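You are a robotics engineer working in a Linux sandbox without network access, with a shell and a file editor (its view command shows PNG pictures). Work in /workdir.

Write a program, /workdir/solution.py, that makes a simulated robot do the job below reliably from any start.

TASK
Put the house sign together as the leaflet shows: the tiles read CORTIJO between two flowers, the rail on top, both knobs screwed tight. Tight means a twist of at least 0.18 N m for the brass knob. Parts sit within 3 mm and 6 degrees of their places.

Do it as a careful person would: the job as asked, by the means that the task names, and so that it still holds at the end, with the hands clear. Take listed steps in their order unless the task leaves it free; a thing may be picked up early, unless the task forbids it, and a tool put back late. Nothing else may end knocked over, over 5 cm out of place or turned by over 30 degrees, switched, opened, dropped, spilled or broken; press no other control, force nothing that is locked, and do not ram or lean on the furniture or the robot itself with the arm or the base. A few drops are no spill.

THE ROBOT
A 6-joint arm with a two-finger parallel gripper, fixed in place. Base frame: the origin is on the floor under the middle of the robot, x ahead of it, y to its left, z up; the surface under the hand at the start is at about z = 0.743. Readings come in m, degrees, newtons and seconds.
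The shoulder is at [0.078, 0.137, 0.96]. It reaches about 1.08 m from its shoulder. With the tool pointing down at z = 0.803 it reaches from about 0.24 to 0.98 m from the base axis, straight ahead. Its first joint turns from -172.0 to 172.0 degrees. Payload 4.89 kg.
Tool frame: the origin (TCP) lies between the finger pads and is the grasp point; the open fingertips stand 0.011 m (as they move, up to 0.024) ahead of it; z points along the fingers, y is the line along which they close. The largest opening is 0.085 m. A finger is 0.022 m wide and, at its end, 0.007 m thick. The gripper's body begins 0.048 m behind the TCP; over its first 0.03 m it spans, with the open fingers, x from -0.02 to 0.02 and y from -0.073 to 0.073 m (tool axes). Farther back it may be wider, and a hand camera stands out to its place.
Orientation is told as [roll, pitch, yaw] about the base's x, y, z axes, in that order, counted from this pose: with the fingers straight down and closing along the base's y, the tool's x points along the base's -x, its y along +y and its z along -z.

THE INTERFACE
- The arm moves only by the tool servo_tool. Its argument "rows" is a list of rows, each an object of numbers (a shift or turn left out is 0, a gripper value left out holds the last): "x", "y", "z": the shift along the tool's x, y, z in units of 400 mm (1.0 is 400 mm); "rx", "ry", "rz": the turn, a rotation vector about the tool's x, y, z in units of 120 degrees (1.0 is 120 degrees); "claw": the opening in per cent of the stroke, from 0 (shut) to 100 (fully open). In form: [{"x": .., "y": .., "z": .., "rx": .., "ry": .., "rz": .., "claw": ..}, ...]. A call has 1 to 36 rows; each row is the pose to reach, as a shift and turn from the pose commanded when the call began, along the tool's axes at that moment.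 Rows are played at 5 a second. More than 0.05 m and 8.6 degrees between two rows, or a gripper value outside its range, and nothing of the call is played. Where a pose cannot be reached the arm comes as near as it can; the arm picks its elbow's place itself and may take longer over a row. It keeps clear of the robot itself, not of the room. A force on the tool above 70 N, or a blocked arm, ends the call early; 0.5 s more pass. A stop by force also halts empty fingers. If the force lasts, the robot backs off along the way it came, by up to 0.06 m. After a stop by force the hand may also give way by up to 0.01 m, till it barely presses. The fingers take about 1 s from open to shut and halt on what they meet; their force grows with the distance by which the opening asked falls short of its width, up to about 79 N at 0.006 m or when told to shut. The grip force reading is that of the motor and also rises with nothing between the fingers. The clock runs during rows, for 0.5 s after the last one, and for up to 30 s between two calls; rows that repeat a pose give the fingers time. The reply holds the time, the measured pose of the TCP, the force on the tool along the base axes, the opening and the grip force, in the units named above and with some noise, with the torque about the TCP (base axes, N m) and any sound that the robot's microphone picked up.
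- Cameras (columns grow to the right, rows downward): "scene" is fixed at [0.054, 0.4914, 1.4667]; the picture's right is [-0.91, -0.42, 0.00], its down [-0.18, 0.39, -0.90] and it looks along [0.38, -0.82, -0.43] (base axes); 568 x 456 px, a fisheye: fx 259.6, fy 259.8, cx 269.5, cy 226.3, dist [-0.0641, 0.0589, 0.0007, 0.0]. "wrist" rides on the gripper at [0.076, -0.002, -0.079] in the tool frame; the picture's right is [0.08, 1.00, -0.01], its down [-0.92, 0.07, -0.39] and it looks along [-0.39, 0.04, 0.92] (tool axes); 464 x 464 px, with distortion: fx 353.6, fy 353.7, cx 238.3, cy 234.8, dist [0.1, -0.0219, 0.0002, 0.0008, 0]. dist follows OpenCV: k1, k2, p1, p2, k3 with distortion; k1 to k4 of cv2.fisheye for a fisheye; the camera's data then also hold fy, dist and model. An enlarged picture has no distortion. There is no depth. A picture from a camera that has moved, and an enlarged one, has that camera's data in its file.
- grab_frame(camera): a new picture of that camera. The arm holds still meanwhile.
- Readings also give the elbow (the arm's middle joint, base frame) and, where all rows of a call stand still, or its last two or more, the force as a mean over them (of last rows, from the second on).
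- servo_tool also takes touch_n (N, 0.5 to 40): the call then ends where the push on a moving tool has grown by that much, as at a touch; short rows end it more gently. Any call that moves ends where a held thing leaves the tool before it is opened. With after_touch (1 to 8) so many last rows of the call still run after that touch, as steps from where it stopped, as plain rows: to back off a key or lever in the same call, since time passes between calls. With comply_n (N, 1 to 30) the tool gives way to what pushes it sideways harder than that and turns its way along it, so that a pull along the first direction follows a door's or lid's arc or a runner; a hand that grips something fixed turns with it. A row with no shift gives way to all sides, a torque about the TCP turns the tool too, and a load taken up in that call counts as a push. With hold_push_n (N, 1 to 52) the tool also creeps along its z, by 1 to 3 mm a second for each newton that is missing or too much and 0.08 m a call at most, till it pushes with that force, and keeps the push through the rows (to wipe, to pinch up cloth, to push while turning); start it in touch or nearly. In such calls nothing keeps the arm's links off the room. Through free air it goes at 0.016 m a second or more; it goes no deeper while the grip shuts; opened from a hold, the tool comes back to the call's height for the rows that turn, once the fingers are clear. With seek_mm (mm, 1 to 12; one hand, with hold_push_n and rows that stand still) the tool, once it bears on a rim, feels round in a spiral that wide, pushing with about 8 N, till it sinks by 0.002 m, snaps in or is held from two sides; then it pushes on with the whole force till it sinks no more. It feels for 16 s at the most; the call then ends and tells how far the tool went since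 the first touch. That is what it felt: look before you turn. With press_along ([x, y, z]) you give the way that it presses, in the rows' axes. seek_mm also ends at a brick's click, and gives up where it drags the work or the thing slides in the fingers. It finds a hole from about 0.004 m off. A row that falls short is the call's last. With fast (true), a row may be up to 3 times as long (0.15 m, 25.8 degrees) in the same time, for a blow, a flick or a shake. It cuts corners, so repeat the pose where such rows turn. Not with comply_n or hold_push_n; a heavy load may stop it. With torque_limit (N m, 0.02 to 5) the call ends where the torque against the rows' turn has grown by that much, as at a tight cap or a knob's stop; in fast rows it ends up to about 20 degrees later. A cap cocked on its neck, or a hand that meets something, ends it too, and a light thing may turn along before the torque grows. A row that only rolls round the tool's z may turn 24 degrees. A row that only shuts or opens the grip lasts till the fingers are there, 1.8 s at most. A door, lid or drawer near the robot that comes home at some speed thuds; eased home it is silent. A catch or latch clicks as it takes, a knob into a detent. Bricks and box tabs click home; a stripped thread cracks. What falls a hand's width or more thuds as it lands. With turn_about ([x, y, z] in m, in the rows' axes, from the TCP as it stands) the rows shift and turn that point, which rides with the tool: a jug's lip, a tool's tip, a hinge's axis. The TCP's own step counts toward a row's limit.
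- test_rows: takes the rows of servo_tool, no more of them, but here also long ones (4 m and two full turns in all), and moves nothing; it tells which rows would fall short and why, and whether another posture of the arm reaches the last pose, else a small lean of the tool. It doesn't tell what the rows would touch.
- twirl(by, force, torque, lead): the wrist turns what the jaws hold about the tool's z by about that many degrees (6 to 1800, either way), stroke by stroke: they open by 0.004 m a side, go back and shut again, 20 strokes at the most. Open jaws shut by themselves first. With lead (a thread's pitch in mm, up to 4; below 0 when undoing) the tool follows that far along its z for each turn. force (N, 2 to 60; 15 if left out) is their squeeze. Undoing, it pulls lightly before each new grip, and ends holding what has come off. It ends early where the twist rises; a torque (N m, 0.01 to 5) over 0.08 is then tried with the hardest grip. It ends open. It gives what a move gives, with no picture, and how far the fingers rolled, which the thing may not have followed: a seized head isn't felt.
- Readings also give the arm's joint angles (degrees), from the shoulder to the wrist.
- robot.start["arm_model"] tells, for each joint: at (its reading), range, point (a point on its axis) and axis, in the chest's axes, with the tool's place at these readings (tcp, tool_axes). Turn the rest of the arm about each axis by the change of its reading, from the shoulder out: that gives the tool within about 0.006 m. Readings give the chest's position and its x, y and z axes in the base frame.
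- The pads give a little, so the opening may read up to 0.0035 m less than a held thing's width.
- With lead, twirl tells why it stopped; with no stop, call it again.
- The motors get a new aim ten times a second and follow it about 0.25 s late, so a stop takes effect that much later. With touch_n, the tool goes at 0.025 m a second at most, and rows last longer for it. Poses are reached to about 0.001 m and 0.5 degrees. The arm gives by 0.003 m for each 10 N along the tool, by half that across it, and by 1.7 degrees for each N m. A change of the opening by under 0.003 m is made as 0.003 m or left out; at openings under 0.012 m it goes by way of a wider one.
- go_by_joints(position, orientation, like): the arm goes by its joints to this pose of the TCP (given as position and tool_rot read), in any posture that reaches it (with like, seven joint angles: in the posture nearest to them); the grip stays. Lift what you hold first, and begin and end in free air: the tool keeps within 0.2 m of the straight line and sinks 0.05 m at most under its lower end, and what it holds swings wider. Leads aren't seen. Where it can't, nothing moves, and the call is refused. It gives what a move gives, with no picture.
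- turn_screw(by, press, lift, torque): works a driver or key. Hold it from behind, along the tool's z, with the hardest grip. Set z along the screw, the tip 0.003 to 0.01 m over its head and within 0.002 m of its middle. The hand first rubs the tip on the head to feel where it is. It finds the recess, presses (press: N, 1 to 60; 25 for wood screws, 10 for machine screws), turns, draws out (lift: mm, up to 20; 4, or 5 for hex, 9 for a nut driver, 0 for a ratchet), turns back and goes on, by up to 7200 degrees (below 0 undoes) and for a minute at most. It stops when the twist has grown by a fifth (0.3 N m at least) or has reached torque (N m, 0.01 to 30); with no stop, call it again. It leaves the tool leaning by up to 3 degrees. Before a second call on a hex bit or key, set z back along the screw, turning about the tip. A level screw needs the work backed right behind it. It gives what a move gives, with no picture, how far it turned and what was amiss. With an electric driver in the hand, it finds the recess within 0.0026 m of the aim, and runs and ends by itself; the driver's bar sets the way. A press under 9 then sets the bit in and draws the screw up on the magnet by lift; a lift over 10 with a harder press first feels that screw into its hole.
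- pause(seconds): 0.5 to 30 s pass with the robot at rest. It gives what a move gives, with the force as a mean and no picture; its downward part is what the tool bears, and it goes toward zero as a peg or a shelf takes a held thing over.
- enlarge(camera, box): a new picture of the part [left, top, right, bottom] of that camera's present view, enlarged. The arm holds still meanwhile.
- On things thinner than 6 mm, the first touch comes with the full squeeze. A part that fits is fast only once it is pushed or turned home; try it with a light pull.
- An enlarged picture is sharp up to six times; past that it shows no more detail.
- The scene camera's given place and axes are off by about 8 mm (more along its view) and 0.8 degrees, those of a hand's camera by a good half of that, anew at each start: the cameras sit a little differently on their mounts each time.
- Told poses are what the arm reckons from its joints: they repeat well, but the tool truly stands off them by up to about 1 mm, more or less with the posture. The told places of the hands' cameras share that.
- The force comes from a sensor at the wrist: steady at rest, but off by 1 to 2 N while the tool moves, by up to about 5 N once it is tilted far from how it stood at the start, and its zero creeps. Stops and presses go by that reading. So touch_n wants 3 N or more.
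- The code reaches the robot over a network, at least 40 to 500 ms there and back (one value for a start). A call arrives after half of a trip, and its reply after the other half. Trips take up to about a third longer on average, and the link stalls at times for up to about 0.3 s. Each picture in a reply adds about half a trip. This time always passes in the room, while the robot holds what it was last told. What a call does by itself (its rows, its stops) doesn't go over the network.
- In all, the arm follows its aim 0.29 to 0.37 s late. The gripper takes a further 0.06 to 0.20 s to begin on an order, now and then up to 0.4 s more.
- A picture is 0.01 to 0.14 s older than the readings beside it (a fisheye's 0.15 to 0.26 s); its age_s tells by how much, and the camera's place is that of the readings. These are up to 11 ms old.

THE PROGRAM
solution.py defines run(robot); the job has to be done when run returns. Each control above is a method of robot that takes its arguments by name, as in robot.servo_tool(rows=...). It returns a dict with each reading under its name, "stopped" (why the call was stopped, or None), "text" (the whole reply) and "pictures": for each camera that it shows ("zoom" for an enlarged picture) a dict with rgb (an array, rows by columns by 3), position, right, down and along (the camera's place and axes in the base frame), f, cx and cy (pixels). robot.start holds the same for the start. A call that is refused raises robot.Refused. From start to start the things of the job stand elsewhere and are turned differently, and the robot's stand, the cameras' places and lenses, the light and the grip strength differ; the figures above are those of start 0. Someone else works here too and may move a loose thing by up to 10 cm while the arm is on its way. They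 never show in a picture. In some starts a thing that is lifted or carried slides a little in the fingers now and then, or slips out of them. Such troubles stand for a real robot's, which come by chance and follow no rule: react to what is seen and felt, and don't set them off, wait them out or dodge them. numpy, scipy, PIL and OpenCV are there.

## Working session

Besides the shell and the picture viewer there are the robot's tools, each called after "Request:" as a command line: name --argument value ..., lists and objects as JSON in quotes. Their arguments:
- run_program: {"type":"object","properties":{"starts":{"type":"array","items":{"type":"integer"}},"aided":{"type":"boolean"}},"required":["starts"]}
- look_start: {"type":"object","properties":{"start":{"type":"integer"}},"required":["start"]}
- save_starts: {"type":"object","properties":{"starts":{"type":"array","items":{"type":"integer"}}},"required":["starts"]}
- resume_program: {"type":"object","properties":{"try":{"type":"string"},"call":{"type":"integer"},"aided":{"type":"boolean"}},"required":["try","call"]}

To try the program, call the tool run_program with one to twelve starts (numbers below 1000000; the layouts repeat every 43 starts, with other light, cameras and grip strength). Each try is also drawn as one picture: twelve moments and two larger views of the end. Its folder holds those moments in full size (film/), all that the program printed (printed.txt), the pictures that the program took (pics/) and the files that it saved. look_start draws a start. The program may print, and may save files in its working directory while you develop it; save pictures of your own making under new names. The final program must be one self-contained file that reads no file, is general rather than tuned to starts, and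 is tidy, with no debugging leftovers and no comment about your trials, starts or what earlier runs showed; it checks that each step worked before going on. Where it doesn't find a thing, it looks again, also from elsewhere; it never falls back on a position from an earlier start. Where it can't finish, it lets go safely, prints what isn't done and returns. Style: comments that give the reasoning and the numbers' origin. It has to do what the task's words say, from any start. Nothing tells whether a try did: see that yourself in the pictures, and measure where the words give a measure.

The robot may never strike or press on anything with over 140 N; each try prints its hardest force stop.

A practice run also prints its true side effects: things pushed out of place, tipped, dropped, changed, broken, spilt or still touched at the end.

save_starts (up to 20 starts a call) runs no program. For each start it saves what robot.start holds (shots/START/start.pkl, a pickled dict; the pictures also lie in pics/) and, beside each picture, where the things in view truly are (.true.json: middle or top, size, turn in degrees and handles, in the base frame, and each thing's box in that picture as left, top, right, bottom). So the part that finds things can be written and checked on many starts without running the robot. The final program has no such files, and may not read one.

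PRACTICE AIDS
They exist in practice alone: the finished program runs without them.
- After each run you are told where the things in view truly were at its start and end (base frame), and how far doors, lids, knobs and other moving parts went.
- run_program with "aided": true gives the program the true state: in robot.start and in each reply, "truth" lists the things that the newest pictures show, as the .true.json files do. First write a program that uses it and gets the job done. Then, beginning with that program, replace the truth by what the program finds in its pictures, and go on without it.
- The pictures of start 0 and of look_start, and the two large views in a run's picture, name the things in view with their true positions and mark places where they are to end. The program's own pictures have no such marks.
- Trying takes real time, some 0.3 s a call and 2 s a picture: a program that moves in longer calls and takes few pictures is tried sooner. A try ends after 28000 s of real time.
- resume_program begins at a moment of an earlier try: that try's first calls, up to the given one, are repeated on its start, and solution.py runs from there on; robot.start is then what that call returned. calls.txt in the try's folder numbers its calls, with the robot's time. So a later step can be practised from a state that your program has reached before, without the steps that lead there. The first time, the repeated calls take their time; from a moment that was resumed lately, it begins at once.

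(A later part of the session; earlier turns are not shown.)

```bash
cd /workdir && cat src/30_fit.py src/35_calib.py src/40_parts.py
```

```text
# ---------------------------------------------------------------- fitting shapes to edges

def box(x, y, z):
    """A box from three ranges in mm; a single number means plus and minus that much."""
    return np.array([sorted(span) if np.ndim(span) else (-span, span) for span in (x, y, z)], float).T * MM


def strokes(lines, spacing):
    """Points along straight lines, clear of their ends, and the lines' directions there."""
    points, tangents = [], []
    for a, b in lines:
        count = max(2, int(norm(b - a) / spacing))
        points.append(a + np.outer((np.arange(count) + 0.75) / (count + 0.5), b - a))
        tangents.append(np.tile(unit(b - a), (count, 1)))
    return np.concatenate(points), np.concatenate(tangents)


def box_lines(solid, foot=True):
    ends = corners(solid)
    return [(ends[i], ends[i | bit]) for i in range(8) for bit in (1, 2, 4)
            if not i & bit and (foot or (i | bit) & 1)]


def ring(centre, radius, count):
    angle = np.arange(count) * 2 * np.pi / count
    spokes = np.column_stack([np.cos(angle), np.sin(angle), np.zeros(count)])
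    return centre + radius * spokes, np.cross(Z, spokes)


def joined(*parts):
    return tuple(np.concatenate(column) for column in zip(*parts))


class Shape:
    """Boxes that fill and hide space, and edges that show, at nominal size."""

    enough = 0.68  # in its true place a shape matches over 0.8 of its edges, elsewhere seldom 0.65

    def __init__(self, boxes, edges):
        self.boxes = np.array(boxes)
        self.points, self.tangents = edges

    def edges(self, eye):
        core = self.boxes + np.array([[0.3 * MM], [-0.3 * MM]])
        shown = ~behind(eye, self.points, core)
        return self.points[shown], self.tangents[shown]


class Thing:
    def __init__(self, shape, pose, scale, name=None):
        self.shape, self.pose, self.scale, self.name = shape, pose, scale, name
        self.match = 0.0  # the share of its edges that the last fit found

    def moved(self, pose):
        return Thing(self.shape, pose, self.scale, self.name)

    def out(self, points):
        return self.pose.out(self.scale * np.asarray(points))

    def into(self, points):
        return self.pose.into(points) / self.scale

    @property
    def middle(self):
        return self.out(self.shape.boxes[0].mean(0))

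    @property
    def stands(self):
        return self.pose.R[2, 2] > np.cos(np.radians(4))

    def resting(self, axes, spot):
        """The pose with these axes that has its middle over the spot, and its lowest corner at that height."""
        turned = self.moved(Pose(R=axes))
        return Pose(spot - np.append(turned.middle[:2], turned.corners()[:, 2].min()), axes)

    def seen(self, allowance=0.0):
        """Whether the last fit found it. Where it was expected, a little less evidence will do."""
        return self.match > self.shape.enough - allowance

    def corners(self):
        return self.out(np.concatenate([corners(solid) for solid in self.shape.boxes]))

    def hides(self, eye, points):
        return behind(self.into(eye), self.into(points), self.shape.boxes + np.array([[-0.5 * MM], [0.5 * MM]]))

    def distance(self, points):
        local = self.into(points)[..., None, :]
        outside = np.maximum(self.shape.boxes[:, 0] - local, local - self.shape.boxes[:, 1])
        return self.scale * (norm(np.maximum(outside, 0)) + np.minimum(outside.max(-1), 0)).min(-1)


class Probes:
    """Short scans across each edge of a thing that the views should show. Each gives, over
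    the offset from the expected place, how strong an edge the picture has there (0 to 1)."""
    STEPS = np.linspace(-1, 1, 41)

    def __init__(self, thing, views, reach, others=()):
        parts = [self.scan(thing, view, reach, others) for view in views]
        parts = [part for part in parts if part]
        self.count = sum(len(part[0]) for part in parts)
        if parts:
            self.points, self.normals, self.reach, self.pixel, self.strength = joined(*parts)

    def scan(self, thing, view, reach, others):
        eye = view.pose.p
        points, tangents = thing.shape.edges(thing.into(eye))
        points, tangents = thing.out(points), tangents @ thing.pose.R.T
        normals = np.cross(unit(points - eye), tangents)
        keep = (norm(normals) > 0.15) & view.shows(view.project(points), 5)
        for other in others:
            keep[keep] = ~other.hides(eye, points[keep])
        if not keep.any():
            return None
        points, tangents, normals = points[keep], tangents[keep], unit(normals[keep])
        pixel = norm(points - eye) / view.f
        reach = np.maximum(reach, 3 * pixel)
        across = points[:, None] + (reach[:, None] * self.STEPS)[..., None] * normals[:, None]
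        colours = sum(sample(view.smooth(np.median(reach / pixel) / 20),
                             view.project(across + (along * pixel[:, None] * tangents)[:, None]))
                      for along in (-2, -0.7, 0.7, 2)) / 4
        # The change of colour over about a pixel, against the brightness there; 4 % counts as half an edge.
        change = norm(np.gradient(colours, axis=1)) * np.maximum(20 * pixel / reach, 1)[:, None]
        change = ndimage.gaussian_filter1d(change, 1.0, axis=1, mode="nearest")
        change /= norm(colours).mean(1, keepdims=True) + 40
        return points, normals, reach, pixel, change / (change + 0.04)

    def at(self, offsets):
        index = np.clip(np.rint(20 + 20 * offsets / self.reach).astype(int), 0, 40)
        return self.strength[np.arange(self.count), index]

    def peaks(self, expected, spread):
        """For each scan the best edge near the expected offset: its offset and strength."""
        s = self.strength
        left, middle, right = s[:, :-2], s[:, 1:-1], s[:, 2:]
        fine = np.clip((right - left) / np.maximum(2 * (2 * middle - left - right), 1e-9), -0.5, 0.5)
        offsets = (self.STEPS[1:-1] + fine / 20) * self.reach[:, None]
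        height = middle * ((middle >= left) & (middle > right))
        best = np.argmax(height / (1 + ((offsets - expected[:, None]) / spread[:, None]) ** 2), axis=1)
        rows = np.arange(self.count)
        return offsets[rows, best], height[rows, best]

    def tolerance(self):
        return np.hypot(0.4 * MM, 0.7 * self.pixel)  # bevels and the arm's error, and the picture's blur

    def match(self):
        if self.count < 6:
            return 0.0
        offsets, height = self.peaks(np.zeros(self.count), self.tolerance())
        return np.mean(np.minimum(height / 0.4, 1) * np.exp(-0.5 * (offsets / self.tolerance()) ** 2))


# How freely a fit may change a thing: shifts along (mm) and turns about (degrees) the given axes, scale.
ON_TABLE = (10, 10, 0, 0, 0, 10, 0)
AT_ANY_HEIGHT = (10, 10, 3, 0, 0, 10, 0)
ANYHOW = (8, 8, 8, 15, 15, 10, 0)


def fit(thing, views, reaches, freedom=ON_TABLE, others=(), axes=np.eye(3)):
    """Moves the thing so that its edges meet those in the views, looking less far (mm) in each round."""
    units = np.array([MM] * 3 + [np.radians(1)] * 3 + [1])
    free = np.flatnonzero(freedom)
    slack = (np.array(freedom) * units)[free]
    others = [other for other in others if other is not thing]
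    total = np.zeros(len(free))
    for reach in reaches:
        probes = Probes(thing, views, reach * MM, others)
        if probes.count < 6:
            break
        levers = probes.points - thing.pose.p
        effect = np.column_stack([probes.normals @ axes, np.cross(levers, probes.normals) @ axes,
                                  (levers * probes.normals).sum(1)])[:, free]
        # Begin at the best of many moves within reach, lest the nearest wrong edge capture the fit.
        span = np.minimum(slack, 0.8 * reach * MM / (abs(effect).max(0) + 1e-9))
        trials = np.random.default_rng(0).uniform(-1, 1, (600, len(free))) * span
        trials *= np.linspace(0, 1, len(trials))[:, None] ** 0.3
        move = trials[np.argmax(probes.at(trials @ effect.T) @ (1 / probes.tolerance()))]
        for widen in (0.25, 0.15, 0.1, 0.05):
            spread = probes.tolerance() + widen * reach * MM
            offsets, height = probes.peaks(effect @ move, 1.5 * spread)
            weight = height ** 2 / (spread ** 2 + (offsets - effect @ move) ** 2)
            move = np.linalg.solve((effect.T * weight) @ effect + np.diag(slack ** -2.0),
                                   (effect.T * weight) @ offsets - total / slack ** 2)
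        total += move
        change = np.zeros(7)
        change[free] = move
        thing.pose = thing.pose.turned(axes @ np.degrees(change[3:6])).shifted(axes @ change[:3])
        thing.scale *= 1 + change[6]
    thing.match = Probes(thing, views, 1.5 * MM, others).match()
    return thing


def grain(view, grid, z):
    """The fine pattern of the surface at height z, free of exposure and shading."""
    flat, valid = view.flatten(np.log(view.rgb.sum(2) + 30), grid, z)
    return blur(flat, 1.0) - blur(flat, 4.0), valid


def match_patch(first, second, column, row, half, search):
    """Where a patch of the first image lies in the second, and how firmly in each direction."""
    def cut(image, r):
        return image[row - r:row + r + 1, column - r:column + r + 1]

    scores = cv2.matchTemplate(cut(second, half + search), cut(first, half), cv2.TM_CCOEFF_NORMED)
    _, best, _, (u, v) = cv2.minMaxLoc(scores[1:-1, 1:-1])
    k = scores[v:v + 3, u:u + 3].astype(float)
    twist = (k[0, 2] + k[2, 0] - k[0, 0] - k[2, 2]) / 4
    bend, axes = np.linalg.eigh([[2 * best - k[1, 0] - k[1, 2], twist], [twist, 2 * best - k[0, 1] - k[2, 1]]])
    if best < 0.7 or bend[1] < 0.05:
        return None
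    slope = np.array([k[1, 2] - k[1, 0], k[2, 1] - k[0, 1]]) / 2
    fine = axes @ np.clip(slope @ axes / np.maximum(bend, 0.01), -1, 1)
    firmness = np.sqrt(np.clip(bend - 0.02, 0, 0.2) / 0.2)  # a grain line holds only across itself
    return np.array([column + u, row + v]) + 1 - search + fine, firmness[:, None] * axes.T


def match_grain(views, grid, z, half, search):
    """Patches of the table, 24 mm apart, each followed from one view that shows it to the next."""
    layers = [grain(view, grid, z) for view in views]
    images = [np.clip(image, -0.04, 0.04) for image, _ in layers]  # so that things don't outweigh the grain
    reach, matches = half + 3, []
    for row in range(60, grid.count - 60, 24):
        for column in range(60, grid.count - 60, 24):
            showing = [i for i, (_, valid) in enumerate(layers)
                       if valid[row - reach:row + reach + 1:reach, column - reach:column + reach + 1:reach].all()]
            for i, j in zip(showing, showing[1:] + showing[:1]):
                found = i != j and match_patch(images[i], images[j], column, row, half, search)
                if found:
                    matches.append((i, j, views[i].pose.into(grid.place(column, row, z)),
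                                    views[j].pose.into(grid.place(*found[0], z)), found[1]))
    if len(matches) < 50:
        raise Trouble("the views of the table have too little in common to check the camera")
    return [np.array(part) for part in zip(*matches)]


def seen_tcp(views):
    """Where the open fingers put the TCP, in the camera's axes. In the mean of many views they
    alone stay sharp. A finger is 22 mm wide and 6.5 mm thick, 1.5 mm of that being its pad."""
    mean = views[0].repainted(np.mean([view.rgb for view in views], axis=0))
    half, tip = mean.opening / 2 / MM, tip_reach(STROKE) / MM
    lines = [((-11, 0, -20), (-11, 0, 8)), ((11, 1.5, -20), (11, 1.5, 9)), ((11, 6.5, -20), (11, 6.5, 9)),
             ((-8, 0, tip), (8, 0, tip)), ((11, 1.5, tip), (11, 6.5, tip))]
    lines = (np.array(lines) + half * Y) * MM
    shape = Shape([box(1, 1, 1)], strokes([*lines, *(lines * [1, -1, 1])], 1.5 * MM))
    fingers = max((fit(Thing(shape, mean.tool * Pose((x * MM, 0, z * MM)), 1.0), [mean], (9, 5, 3, 1.5, 1),
                       (8, 8, 8, 0, 0, 0, 0)) for x in (-6, 0, 6) for z in (-6, 0, 6)), key=lambda t: t.match)
    if fingers.match < 0.6:
        raise Trouble("the fingers can't be made out in the wrist camera")
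    return mean.pose.into(fingers.pose.p)


def calibrate(lens, views, centre, table):
    """Finds the camera's error on its mount and the table's height: the fingers must appear where
    they are, and the wood grain of all views must coincide. Returns that height."""
    grid = Grid(centre, 0.5, 1 * MM)
    eyes, axes = np.array([v.told.p for v in views]), np.array([v.told.R for v in views])

    def mount(x):
        return Pose(x[:3] * MM, turn(x[3:6] / 10))  # in mm and tenths of a degree, both off by about 5

    def landing(x, which, directions):
        eye = eyes[which] + axes[which] @ mount(x).p
        ray = np.einsum("nij,nj->ni", axes[which], directions @ mount(x).R.T)
        return (eye + ray * (table + x[6] * MM - eye[:, 2:]) / ray[:, 2:])[:, :2]

    def misfit(x, tolerance, tcp, first, second, from_first, from_second, firmness):
        gap = np.einsum("nij,nj->ni", firmness, landing(x, first, from_first) - landing(x, second, from_second))
        gap = np.sign(gap) * tolerance * np.sqrt(np.log1p((gap / MM / tolerance) ** 2))  # spares wrong matches
        return np.concatenate([gap.ravel(), 50 * (lens.bracket * mount(x)).out(tcp) / MM, x[:6] / 10])

    x = np.zeros(7)
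    x[:3] = (lens.bracket.into(np.zeros(3)) - seen_tcp(views)) / MM
    # The first search covers 1 cm of table height and a degree of the mount, seen from opposite sides.
    for half, search, tolerances in ((26, 24, (5, 1.5)), (18, 6, (0.7,)), (14, 3, (0.5,))):
        lens.mount = mount(x)
        data = [seen_tcp(views), *match_grain(views, grid, table + x[6] * MM, half, search)]
        for tolerance in tolerances:
            x = least_squares(misfit, x, args=(tolerance, *data), max_nfev=25, ftol=1e-5).x
    lens.mount, lens.doubt = mount(x), 1 * MM
    return table + x[6] * MM


# ---------------------------------------------------------------- the parts
# Sizes in mm, measured in enlarged pictures of a kit whose tiles are 60 mm tall. A kit's parts share
# one scale, which is found from its frame. x runs the way that the sign reads, -y is its front.

TILE_WIDTH, TILE_THICK, TILE_HEIGHT = 30.2, 7.2, 59.8
PITCH = 33.5  # from pocket to pocket
POCKET_FLOOR, LIP_TOP, WALL_TOP = 12.0, 23.0, 36.4
STUD, POST_TOP, STUD_TOP, STUD_RADIUS = 160.7, 72.1, 89.5, 3.0  # STUD: from the frame's middle
RAIL_HALF, RAIL_WIDTH, RAIL_THICK, RAIL_LIP = 171.5, 17.8, 5.5, 7.5
KNOB_WIDTH = 24.8
KNOB_PROFILE = [(0, 9), (4, 9), (7, 12.4), (16, 12.4), (21.6, 9), (24, 4), (28, 5), (33, 1)]  # height, radius


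def tile_shape():
    """Its origin is the middle of its foot."""
    body = box(TILE_WIDTH / 2, TILE_THICK / 2, (0, TILE_HEIGHT))
    shown = box(TILE_WIDTH / 2, TILE_THICK / 2, (20, TILE_HEIGHT))  # a holder or a pocket hides the rest
    lines = box_lines(shown, foot=False)
    top, sides = [[line for line in lines if (line[0][2] == line[1][2]) == level] for level in (True, False)]
    return Shape([body], joined(strokes(top, 2.4 * MM), strokes(sides, 6 * MM)))


def frame_shape():
    """Its origin is the middle of its underside."""
    plate = box(177.5, 35, (0, 6))
    posts = [box((end * STUD - 7.8, end * STUD + 7.8), 7.8, (6, POST_TOP)) for end in (-1, 1)]
    rings = [box((end * 168, end * 192.5), 2.5, (30, 70)) for end in (-1, 1)]
    studs = [box((end * STUD - 3, end * STUD + 3), 3, (POST_TOP, STUD_TOP)) for end in (-1, 1)]
    walls = [box(150.5, (-7, -4), (6, LIP_TOP)), box(150.5, (4, 7), (6, WALL_TOP))]
    sides, ends = [[line for line in box_lines(plate, foot=False) if line[0][k] != line[1][k]] for k in (0, 1)]
    return Shape([plate, *posts, *rings, *studs, *walls],
                 joined(strokes(sides, 9 * MM), strokes(ends, 4 * MM),
                        *[strokes(box_lines(post, foot=False), 4 * MM) for post in posts]))


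def rail_shape():
    """Its origin is the middle of the face that rests on the posts; the lips hang below that."""
    bar = box(RAIL_HALF, RAIL_WIDTH / 2, (0, RAIL_THICK))
    lips = [box(150, (side * 4.2, side * RAIL_WIDTH / 2), (-RAIL_LIP, 1)) for side in (-1, 1)]
    tabs = [box((end * 150, end * RAIL_HALF), RAIL_WIDTH / 2, (0, 1)) for end in (-1, 1)]
    lines = (box_lines(bar, foot=False) + [line for lip in lips for line in box_lines(lip) if line[0][2] < 0]
             + [line for tab in tabs for line in box_lines(tab) if line[1][2] == 0])
    holes = [ring(np.array([end * STUD, 0, z]) * MM, 3.9 * MM, 14) for end in (-1, 1) for z in (0, RAIL_THICK)]
    return Shape([bar, *lips],
                 joined(*[strokes([(a, b)], 8 * MM if norm(b - a) > 0.1 else 2.5 * MM) for a, b in lines], *holes))


class KnobShape(Shape):
    """A turned part. Its origin is the middle of its foot, where the thread opens."""

    enough = 0.54  # brass mirrors the wood round it, so it may match only 0.6; bare wood gives up to 0.5

    def __init__(self, profile=KNOB_PROFILE):
        self.heights, self.radii = np.array(profile).T * MM
        creases = profile[:4] + profile[5:] + [(0, 4.2)]  # the dome is smooth; the thread's mouth is countersunk
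        super().__init__([box(10, 10, (0, 24)), box(12.4, 5, (7, 16)), box(5, 12.4, (7, 16)), box(4, 4, (24, 33))],
                         joined(*[ring(z * MM * Z, r * MM, int(8 + 2 * r)) for z, r in creases]))

    def edges(self, eye):
        lines = []
        for z0, z1, r0, r1 in zip(self.heights, self.heights[1:], self.radii, self.radii[1:]):
            # A cone's outline runs where its surface normal is square to the line of sight.
            cosine = (r0 + (r1 - r0) * (eye[2] - z0) / (z1 - z0)) / (norm(eye[:2]) + 1e-9)
            for side in (-1, 1) if abs(cosine) < 1 else ():
                spoke = towards(heading(eye) + side * np.degrees(np.arccos(cosine)))
                lines.append((r0 * spoke + z0 * Z, r1 * spoke + z1 * Z))
        points, tangents = joined((self.points, self.tangents), *[strokes([line], 2.2 * MM) for line in lines])
        way = points[:, None] + unit(eye - points)[:, None] * np.geomspace(0.7 * MM, 30 * MM, 14)[:, None]
        inside = norm(way[..., :2]) < np.interp(way[..., 2], self.heights, self.radii, 0, 0) - 0.15 * MM
        return points[~inside.any(1)], tangents[~inside.any(1)]


TILE, FRAME, RAIL, KNOB = tile_shape(), frame_shape(), rail_shape(), KnobShape()
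WHOLE_TILE = Shape(TILE.boxes, joined(*[strokes([(a, b)], norm(b - a) / 6.5) for a, b in box_lines(TILE.boxes[0])]))
HOLDER = Shape([box(24, 13, (0, 16)), box(24, 28, (0, 5.5))], ((), ()))  # the piece of a holder round one tile
BUMP = Shape([box(8, 3, (-10, 0))], ((), ()))  # something unseen that a fingertip has met
ON_SIDE = turn(90 * Y)  # the axes of a part that lies with its top end towards x
```

```bash
cd /workdir && cat src/50_find.py src/55_read.py src/60_bench.py
```

```text
# ---------------------------------------------------------------- finding the parts

def mosaic(views, grid, z, feature):
    """The mean over the views of a feature of the picture as it would lie at height z.
    Only what is at that height falls on the same cells in all of them."""
    total, count = 0, np.float32(0.01)
    for view in views:
        flat, valid = view.flatten(view.rgb, grid, z)
        total, count = total + feature(flat, view) * valid[..., None], count + valid[..., None]
    return total / count, count


def warmth(rgb):
    return (rgb[..., 0] - rgb[..., 2]) / (rgb[..., 0] + rgb[..., 2] + 20)


def iron_and_wood(flat, view):
    """Wood of any stain is warm in colour; iron has less than half as much red."""
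    pixels = view.rgb[::4, ::4]
    red = np.median(np.append(pixels[warmth(pixels) > 0.15, 0], 128))
    iron = np.clip((0.7 - flat[..., 0] / red) / 0.2, 0, 1)
    return np.dstack([iron, np.clip(warmth(flat) / 0.06 - 1, 0, 1) * (1 - iron)]).astype(np.float32)


def edge_field(flat, view):
    """Edges as vectors at twice the angle of their normals, so that dark to light and light to dark agree."""
    flat = blur(flat, 0.7)
    gx, gy = cv2.Scharr(flat, -1, 1, 0, scale=1 / 32), cv2.Scharr(flat, -1, 0, 1, scale=1 / 32)
    add = np.ones((1, 3))
    cosine, sine = cv2.transform(gx * gx - gy * gy, add), cv2.transform(2 * gx * gy, add)
    square = cv2.magnitude(cosine, sine) + 1e-6
    change = np.sqrt(square) / (blur(cv2.transform(flat, add), 2) / np.sqrt(3) + 40)
    return np.dstack([cosine, sine]) * (change / (change + 0.03) / square)[..., None].astype(np.float32)


def patch_mean(image, size, offset=(0, 0)):
    """For each cell the mean over a rectangle of this size that lies this far from it (in cells)."""
    mean = cv2.blur(image, tuple(2 * int(v / 2) + 1 for v in size))
    return cv2.warpAffine(mean, np.array([[1.0, 0, -offset[0]], [0, 1, -offset[1]]]), image.shape[::-1])


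def summits(score, count):
    rows, columns = np.nonzero((score == cv2.dilate(score, np.ones((9, 9)))) & (score > 0.3 * score.max()))
    order = np.argsort(-score[rows, columns])[:count]
    return zip(columns[order], rows[order])


def best_places(image, grid, z, yaws, rate, count, apart):
    """Rates the image turned to each yaw. Gives the best ratings and poses, none close to a better one."""
    found, middle = [], (grid.count // 2,) * 2
    for yaw in yaws:
        warp = cv2.getRotationMatrix2D(middle, yaw, 1)
        score = rate(cv2.warpAffine(image, warp, image.shape[:2]), yaw)
        found += [(score[row, column], upright(grid.place(*cv2.invertAffineTransform(warp) @ (column, row, 1), z), yaw))
                  for column, row in summits(score, count)]
    best = []
    for score, pose in sorted(found, key=lambda item: -item[0]):
        if len(best) < count and all(norm(pose.p - other.p) > apart for _, other in best):
            best.append((score, pose))
    return best


def dark_bars(views, grid, z, length, width, gap):
    """Bars of iron with wood on all sides, a gap away."""
    length, width, gap = np.array([length, width, gap]) / grid.cell

    def rate(image, yaw):
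        iron, wood = cv2.split(image)
        sides = [patch_mean(wood, (length, 5), (0, k * (width / 2 + gap))) for k in (-1, 1)]
        ends = [patch_mean(iron, (7, width), (k * (length / 2 + gap), 0)) for k in (-1, 1)]
        return patch_mean(iron, (length, width)) ** 2 * np.sqrt(abs(np.minimum(*sides))) * (1 - 0.15 * sum(ends))

    return best_places(mosaic(views, grid, z, iron_and_wood)[0], grid, z, range(0, 180, 2), rate, 3, 0.03)


def shared_edges(views, grid, z):
    """Thin edges at height z. Few views prove less than many; wood grain runs on evenly and cancels."""
    field, count = mosaic(views, grid, z, edge_field)
    return (field - blur(field, 3)) * count / (count + 1.5)


def rectangles(views, grid, z, length, width, count):
    length, width = length / grid.cell, width / grid.cell

    def rate(field, yaw):
        across = field @ towards(2 * yaw)[:2].astype(np.float32)
        sides = [-patch_mean(across, (length - 3, 1), (0, k * width / 2)) for k in (-1, 1)]
        ends = [patch_mean(across, (1, width - 2), (k * length / 2, 0)) for k in (-1, 1)]
        return sum(sides) + np.minimum(*sides) + 0.5 * sum(ends)

    return best_places(shared_edges(views, grid, z), grid, z, range(0, 180, 5), rate, count, 9 * MM)


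def circles(views, grid, z, radius, count):
    x, y = np.meshgrid(*[np.arange(-15, 16)] * 2)
    rim = np.exp(-0.5 * ((np.hypot(x, y) - radius / grid.cell) / 1.2) ** 2 + 2j * np.arctan2(y, x))
    rim /= abs(rim).sum()

    def rate(field, yaw):
        return cv2.filter2D(field[..., 0], -1, rim.real) + cv2.filter2D(field[..., 1], -1, rim.imag)

    field, seen = mosaic(views, grid, z, edge_field)
    return best_places(field * seen / (seen + 1.5), grid, z, [0], rate, count, 18 * MM)


# ---------------------------------------------------------------- reading the tiles

FLOWER, BLANK = "flower", "blank"
SIGN = [FLOWER, *"CORTIJO", FLOWER]

# The glaze as brush strokes, traced from enlarged pictures: the width, then x and z along it (mm).
LEFT_BOW = (3.8, -4.5, 36, -6.7, 33, -7.3, 29.5, -6.7, 26, -4.5, 23)
RIGHT_BOW = (3.8, 4.5, 36, 6.7, 33, 7.3, 29.5, 6.7, 26, 4.5, 23)
STEM, FOOT_SERIF = (4.2, 0, 36.8, 0, 22.2), (1.1, -4.3, 20.9, 4.3, 20.9)
BRUSH_STROKES = {
    "C": [LEFT_BOW, (1.6, 7.3, 34, 7.3, 37.3, 2, 38.2, -4, 37), (1.6, 7.5, 25, 7.5, 21.8, 2, 20.7, -4, 22)],
    "O": [LEFT_BOW, RIGHT_BOW, (1.4, -4, 37.2, 0, 38.2, 4, 37.2), (1.4, -4, 21.8, 0, 20.7, 4, 21.8)],
    "R": [(4.2, -5, 36.8, -5, 22.2), (3.8, 3, 36.3, 4.7, 33.5, 2, 29, 6, 22.3), (1.2, -9, 38, 2, 38),
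          (1.4, -4, 28.9, 2, 28.9), (1.1, -9, 20.9, -1, 20.9), (1.1, 5, 20.9, 9.3, 20.9)],
    "T": [STEM, FOOT_SERIF, (1.5, -8.2, 34.3, -8, 38, 8, 38, 8.2, 34.3)],
    "I": [STEM, FOOT_SERIF, (1.1, -4.2, 38.1, 4.2, 38.1)],
    "J": [(4.2, 1.7, 36.8, 1.7, 25, 0.3, 23), (1.6, 0, 21, -5, 21.3, -5.2, 24.2), (1.1, -2.5, 38.1, 5.6, 38.1)],
    FLOWER: [(19.6, 0, 37.3, 0, 37.3), (2.6, 0, 28, 0, 10), (4.5, -9, 21.5, -3, 16, 3, 16, 9, 21.5)],
}
FACE = np.stack(np.meshgrid(np.arange(-12, 12.1, 0.5), -TILE_THICK / 2, np.arange(18, 48.1, 0.5)), -1)[0] * MM


def paint(brush_strokes):
    """The glaze at the points of FACE, and 1 mm to the sides and 2 mm up and down for a slight misfit."""
    canvas = np.ones((265, 345), np.float32)  # in tenths of a mm, rows along x
    for width, *path in brush_strokes:
        points = np.rint((np.reshape(path, (-1, 2)) - (-13.2, 15.8))[:, ::-1] * 10).astype(np.int32)
        cv2.polylines(canvas, [points], False, 0, int(10 * width))
    return blur(canvas, 7)[2::5, 2::5].copy()


GLAZES = {name: paint(brush_strokes) for name, brush_strokes in BRUSH_STROKES.items()}


def in_sight(eye, points, things):
    shown = np.ones(points.shape[:-1], bool)
    for thing in things:
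        shown &= ~thing.hides(eye, points)
    return shown


def glaze_ratings(rgb, shown):
    """Blue and red glaze both lack green. Shadows are divided out for the letters, whose strokes
    are under 7 mm wide; the flower is broader than that and shows in the plain picture."""
    green = blur(rgb[..., 1], 0.8) + 1
    even = green / blur(cv2.morphologyEx(green, cv2.MORPH_CLOSE, np.ones((15, 15))), 2)
    return {name: max(np.nan_to_num(cv2.matchTemplate(glaze, image, cv2.TM_CCOEFF_NORMED, mask=shown), posinf=0).max()
                      for image in (green, even)) for name, glaze in GLAZES.items()}


def read_face(tile, views, neighbours):
    """What the best view shows on the tile's face: a name, BLANK, or None if it can't be told."""
    best, ratings, points = 500, {}, tile.out(FACE)  # fewer than 500 pixels blur the serifs away
    for view in views:
        pixels = view.project(points)
        area = abs(np.linalg.det([pixels[-1, 0] - pixels[0, 0], pixels[0, -1] - pixels[0, 0]]))
        if area > best and tile.into(view.pose.p)[1] < 0:
            shown = (view.shows(pixels) & in_sight(view.pose.p, points, neighbours)).astype(np.uint8)
            if shown.mean() > 0.6 and area * shown.mean() ** 3 > best:
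                best, ratings = area * shown.mean() ** 3, glaze_ratings(sample(view.rgb, pixels), shown)
    if not ratings:
        return None
    # The right glaze rates over 0.87, and the next best lacks at least 2.9 times as much.
    second, first = sorted(ratings, key=ratings.get)[-2:]
    if ratings[first] > 0.8 and 1 - ratings[second] > 1.8 * (1 - ratings[first]):
        return first
    return BLANK if ratings[first] < 0.65 else None


def wall_evidence(frame, view):
    """Above 0 if the frame's tall wall is at its back, as supposed. Seen from 18 to 38 degrees to
    one side, the wall's top makes an edge, and its mirror image lies against plain iron."""
    eye = frame.into(view.pose.p) - WALL_TOP * MM * Z
    along, across = np.meshgrid(np.arange(-130, 131, 4), np.linspace(-2.5, 2.5, 11), indexing="ij")
    pixels = np.array([view.project(frame.out(np.dstack([along, y + across, WALL_TOP + 0 * along]) * MM))
                       for y in (6.4, -6.4)])
    shown = view.shows(pixels).all((0, 2))
    if shown.sum() < 15 or not 18 < abs(heading(eye[:0:-1])) < 38:
        return 0.0
    back, front = np.log(sample(view.rgb, pixels[:, shown]).sum(-1).mean(1) + 30).std(1)
    return np.log((back + 0.01) / (front + 0.01))



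# ---------------------------------------------------------------- getting about above the table

@lru_cache(maxsize=None)
def finger_points(opening_mm):
    """Points on the fingers' surfaces, closer together than a tile is thick."""
    points = []
    for solid in finger_boxes(opening_mm * MM):
        lines = [np.linspace(low, high, int((high - low) / (6.5 * MM)) + 2) for low, high in solid.T]
        lattice = np.stack(np.meshgrid(*lines), -1).reshape(-1, 3)
        points.append(lattice[((lattice == solid[0]) | (lattice == solid[1])).any(1)])
    return np.concatenate(points)


def way_out(across):
    """The steepest way up that passes between fingers which close along this line."""
    return unit(Z - across[2] * across)


class Area:
    """A convex area, seen from above, that grows as places are added."""

    def __init__(self):
        self.outline = np.zeros((0, 2))

    def add(self, points):
        points = np.concatenate([self.outline, np.reshape(points, (-1, 3))[:, :2]])
        self.outline = cv2.convexHull(points.astype(np.float32))[:, 0].astype(float)

    def beyond(self, points):
        """How far the points lie outside; below 0 inside."""
        outward = unit(np.roll(self.outline, -1, axis=0) - self.outline)[:, ::-1] * (1, -1)
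        outward = np.concatenate([outward, unit(outward + np.roll(outward, 1, axis=0))])  # blunts the corners
        return (np.asarray(points)[..., :2] @ outward.T - (self.outline @ outward.T).max(0)).max(-1)


class Bench:
    """What is known of the table and the things on it, and how the hand gets about above them."""

    def __init__(self, arm, lens):
        self.arm, self.lens = arm, lens
        self.table = 0.743  # as told, to about 1 cm; the first survey measures it
        self.frame, self.loose = None, []
        self.clutter = []  # holders and the like, whose places are only inferred
        self.fitted = {}  # the parts in the frame, with their poses in its coordinates
        self.held = None  # the part in the hand, with its pose in the tool's coordinates
        self.top = Area()  # where parts have stood, so that there is table top
        self.room = Area()  # that, and all between it and the robot

    def assembly(self, frame):
        return [frame] + [part.moved(frame.pose * part.pose) for part in self.fitted.values()]

    def things(self, but=None):
        everything = (self.assembly(self.frame) if self.frame else []) + self.loose + self.clutter
        return [thing for thing in everything if thing is not but]

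    def in_hand(self):
        return [self.held.moved(self.arm.pose * self.held.pose)] if self.held else []

    def note_place(self, thing):
        self.top.add(thing.corners())
        self.room.add(thing.corners())

    def bulk(self, tool):
        """Balls round the gripper's body, the camera and the wrist joints: their centres and radii."""
        forearm, first, _ = self.arm.posture(tool)
        palm = [(0, y * MM, -68 * MM) for y in (-45, -22, 0, 22, 45)]
        shank = [(0, 0, z * MM) for z in (-100, -140, -190)]
        joints = [self.arm.wrist(tool), forearm + self.arm.side * towards(first + 90), forearm]
        return (np.array([*tool.out(palm + shank), self.lens.at(tool).out(-12 * MM * Z), *joints]),
                np.repeat([20, 42, 30, 60], [5, 3, 1, 3]) * MM)

    def outermost(self, tool):
        """Points that stick out below and to the sides: of the fingers, the camera and what is held."""
        fingers = corners(box(12, 50, (0, 24)))
        camera = self.lens.at(Pose()).out(corners(box(22, 22, (-30, 5))))
        return tool.out(np.concatenate([fingers, camera] + ([self.held.corners()] if self.held else [])))

    def has_room(self, tool):
        """Walls and the leaflet's easel may stand just outside the parts. The wrist, with the forearm
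        beside it, keeps over them; the hand may stand out further the higher it is, as the easel leans back."""
        centres, radii = self.bulk(tool)
        hand = self.room.beyond(centres) + radii - 0.45 * (centres[:, 2] - self.table)
        return self.room.beyond(self.arm.wrist(tool)) < 0.04 and hand[:-3].max() < 0.05

    def crowding(self, tool, grasp, thing):
        """A cost for how near the hand comes to other things on its way down to the pose; inf if it can't get there."""
        if not self.arm.reaches(tool, tool.shifted(grasp.lift * Z)) or not self.has_room(tool):
            return np.inf
        fingers = tool.out(np.concatenate([finger_points(round(gap / MM)) for gap in (grasp.width, grasp.opening)]))
        points, radii = joined(self.bulk(tool), (fingers, np.zeros(len(fingers))))
        if (points[:, 2] - radii).min() < self.table + 1 * MM:
            return np.inf
        # Nothing here overhangs but the frame's rings, so the end of the way and one place above it will do.
        points, radii = joined((points, radii), (points + 25 * MM * way_out(tool.R[:, 1]), radii))
        cost = 0.0
        for other in self.things(but=thing):
            near = slice(None) if other.distance(tool.p) < 0.09 else radii > 0
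            gap = (other.distance(points[near]) - radii[near]).min()
            if gap < 0.5 * MM and other not in self.clutter:
                return np.inf
            cost += 6 * np.exp(-gap / (2 * MM)) + np.exp(-gap / (15 * MM))
        return cost

    def free_height(self):
        """3 cm above everything known, and above a frame not yet found."""
        return 0.03 + max([self.table + 0.095] + [thing.corners()[:, 2].max() for thing in self.things()])

    def raised(self, tool):
        return self.arm.drawn_in(tool.shifted(max(0, self.free_height() - self.outermost(tool)[:, 2].min()) * Z))

    def go(self, *stations, **options):
        if not self.arm.move(*stations, **options):
            raise Trouble(f"a move ended early: {self.arm.reply['stopped'] or 'out of reach'}")

    def travel(self, goal, opening=None):
        """Up, across above everything, and down. For a wide turn the hand first comes in, away from the easel."""
        stations = [self.raised(self.arm.pose), self.raised(goal)]
        if abs(self.arm.posture(goal)[2] - self.arm.roll) > 20:
            sweep = max(norm((self.outermost(pose) - self.arm.wrist(pose))[:, :2]).max() for pose in stations)
            stations[1:1] = [self.arm.drawn_in(pose, 0.87 - sweep) for pose in stations]
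        stations.append(goal)
        stations = [b for a, b in zip([self.arm.pose] + stations, stations)
                    if b is goal or norm(b.p - a.p) > 3 * MM or a.angle_to(b) > 1]
        self.go(*stations, step=0.03 if self.held else FREE_STEP, opening=opening, rest=1)

    def free_places(self, thing):
        """Level poses on the table with much room round them, at an easy distance, the best first."""
        long = thing.shape is RAIL
        spots = Grid(self.top.outline.mean(0), 0.5, 0.02).places(self.table).reshape(-1, 3)
        places = [upright(spot, yaw) for spot in spots[self.top.beyond(spots) < 0]
                  for yaw in range(0, 180, 15 if long else 180)]
        line = np.outer(np.linspace(-RAIL_HALF, RAIL_HALF, 15) * MM if long else [0], X)
        points = np.array([place.out(line) for place in places])
        room = np.min([other.distance(points).min(1) for other in self.things(but=thing)], axis=0)
        outside = self.room.beyond(points).max(1)
        rating = np.minimum(room, 0.1) - 0.15 * abs(self.arm.radius(points.mean(1)) - 0.62) - 0.1 * outside
        best = []
        for i in np.argsort(-rating):
            if (room[i] > (0.025 if long else 0.055) and outside[i] < 0 and len(best) < (24 if long else 6)
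                    and all(norm(points[i] - points[j]).max() > 0.05 for j in best)):
                best.append(i)
        return [places[i] for i in best]
```

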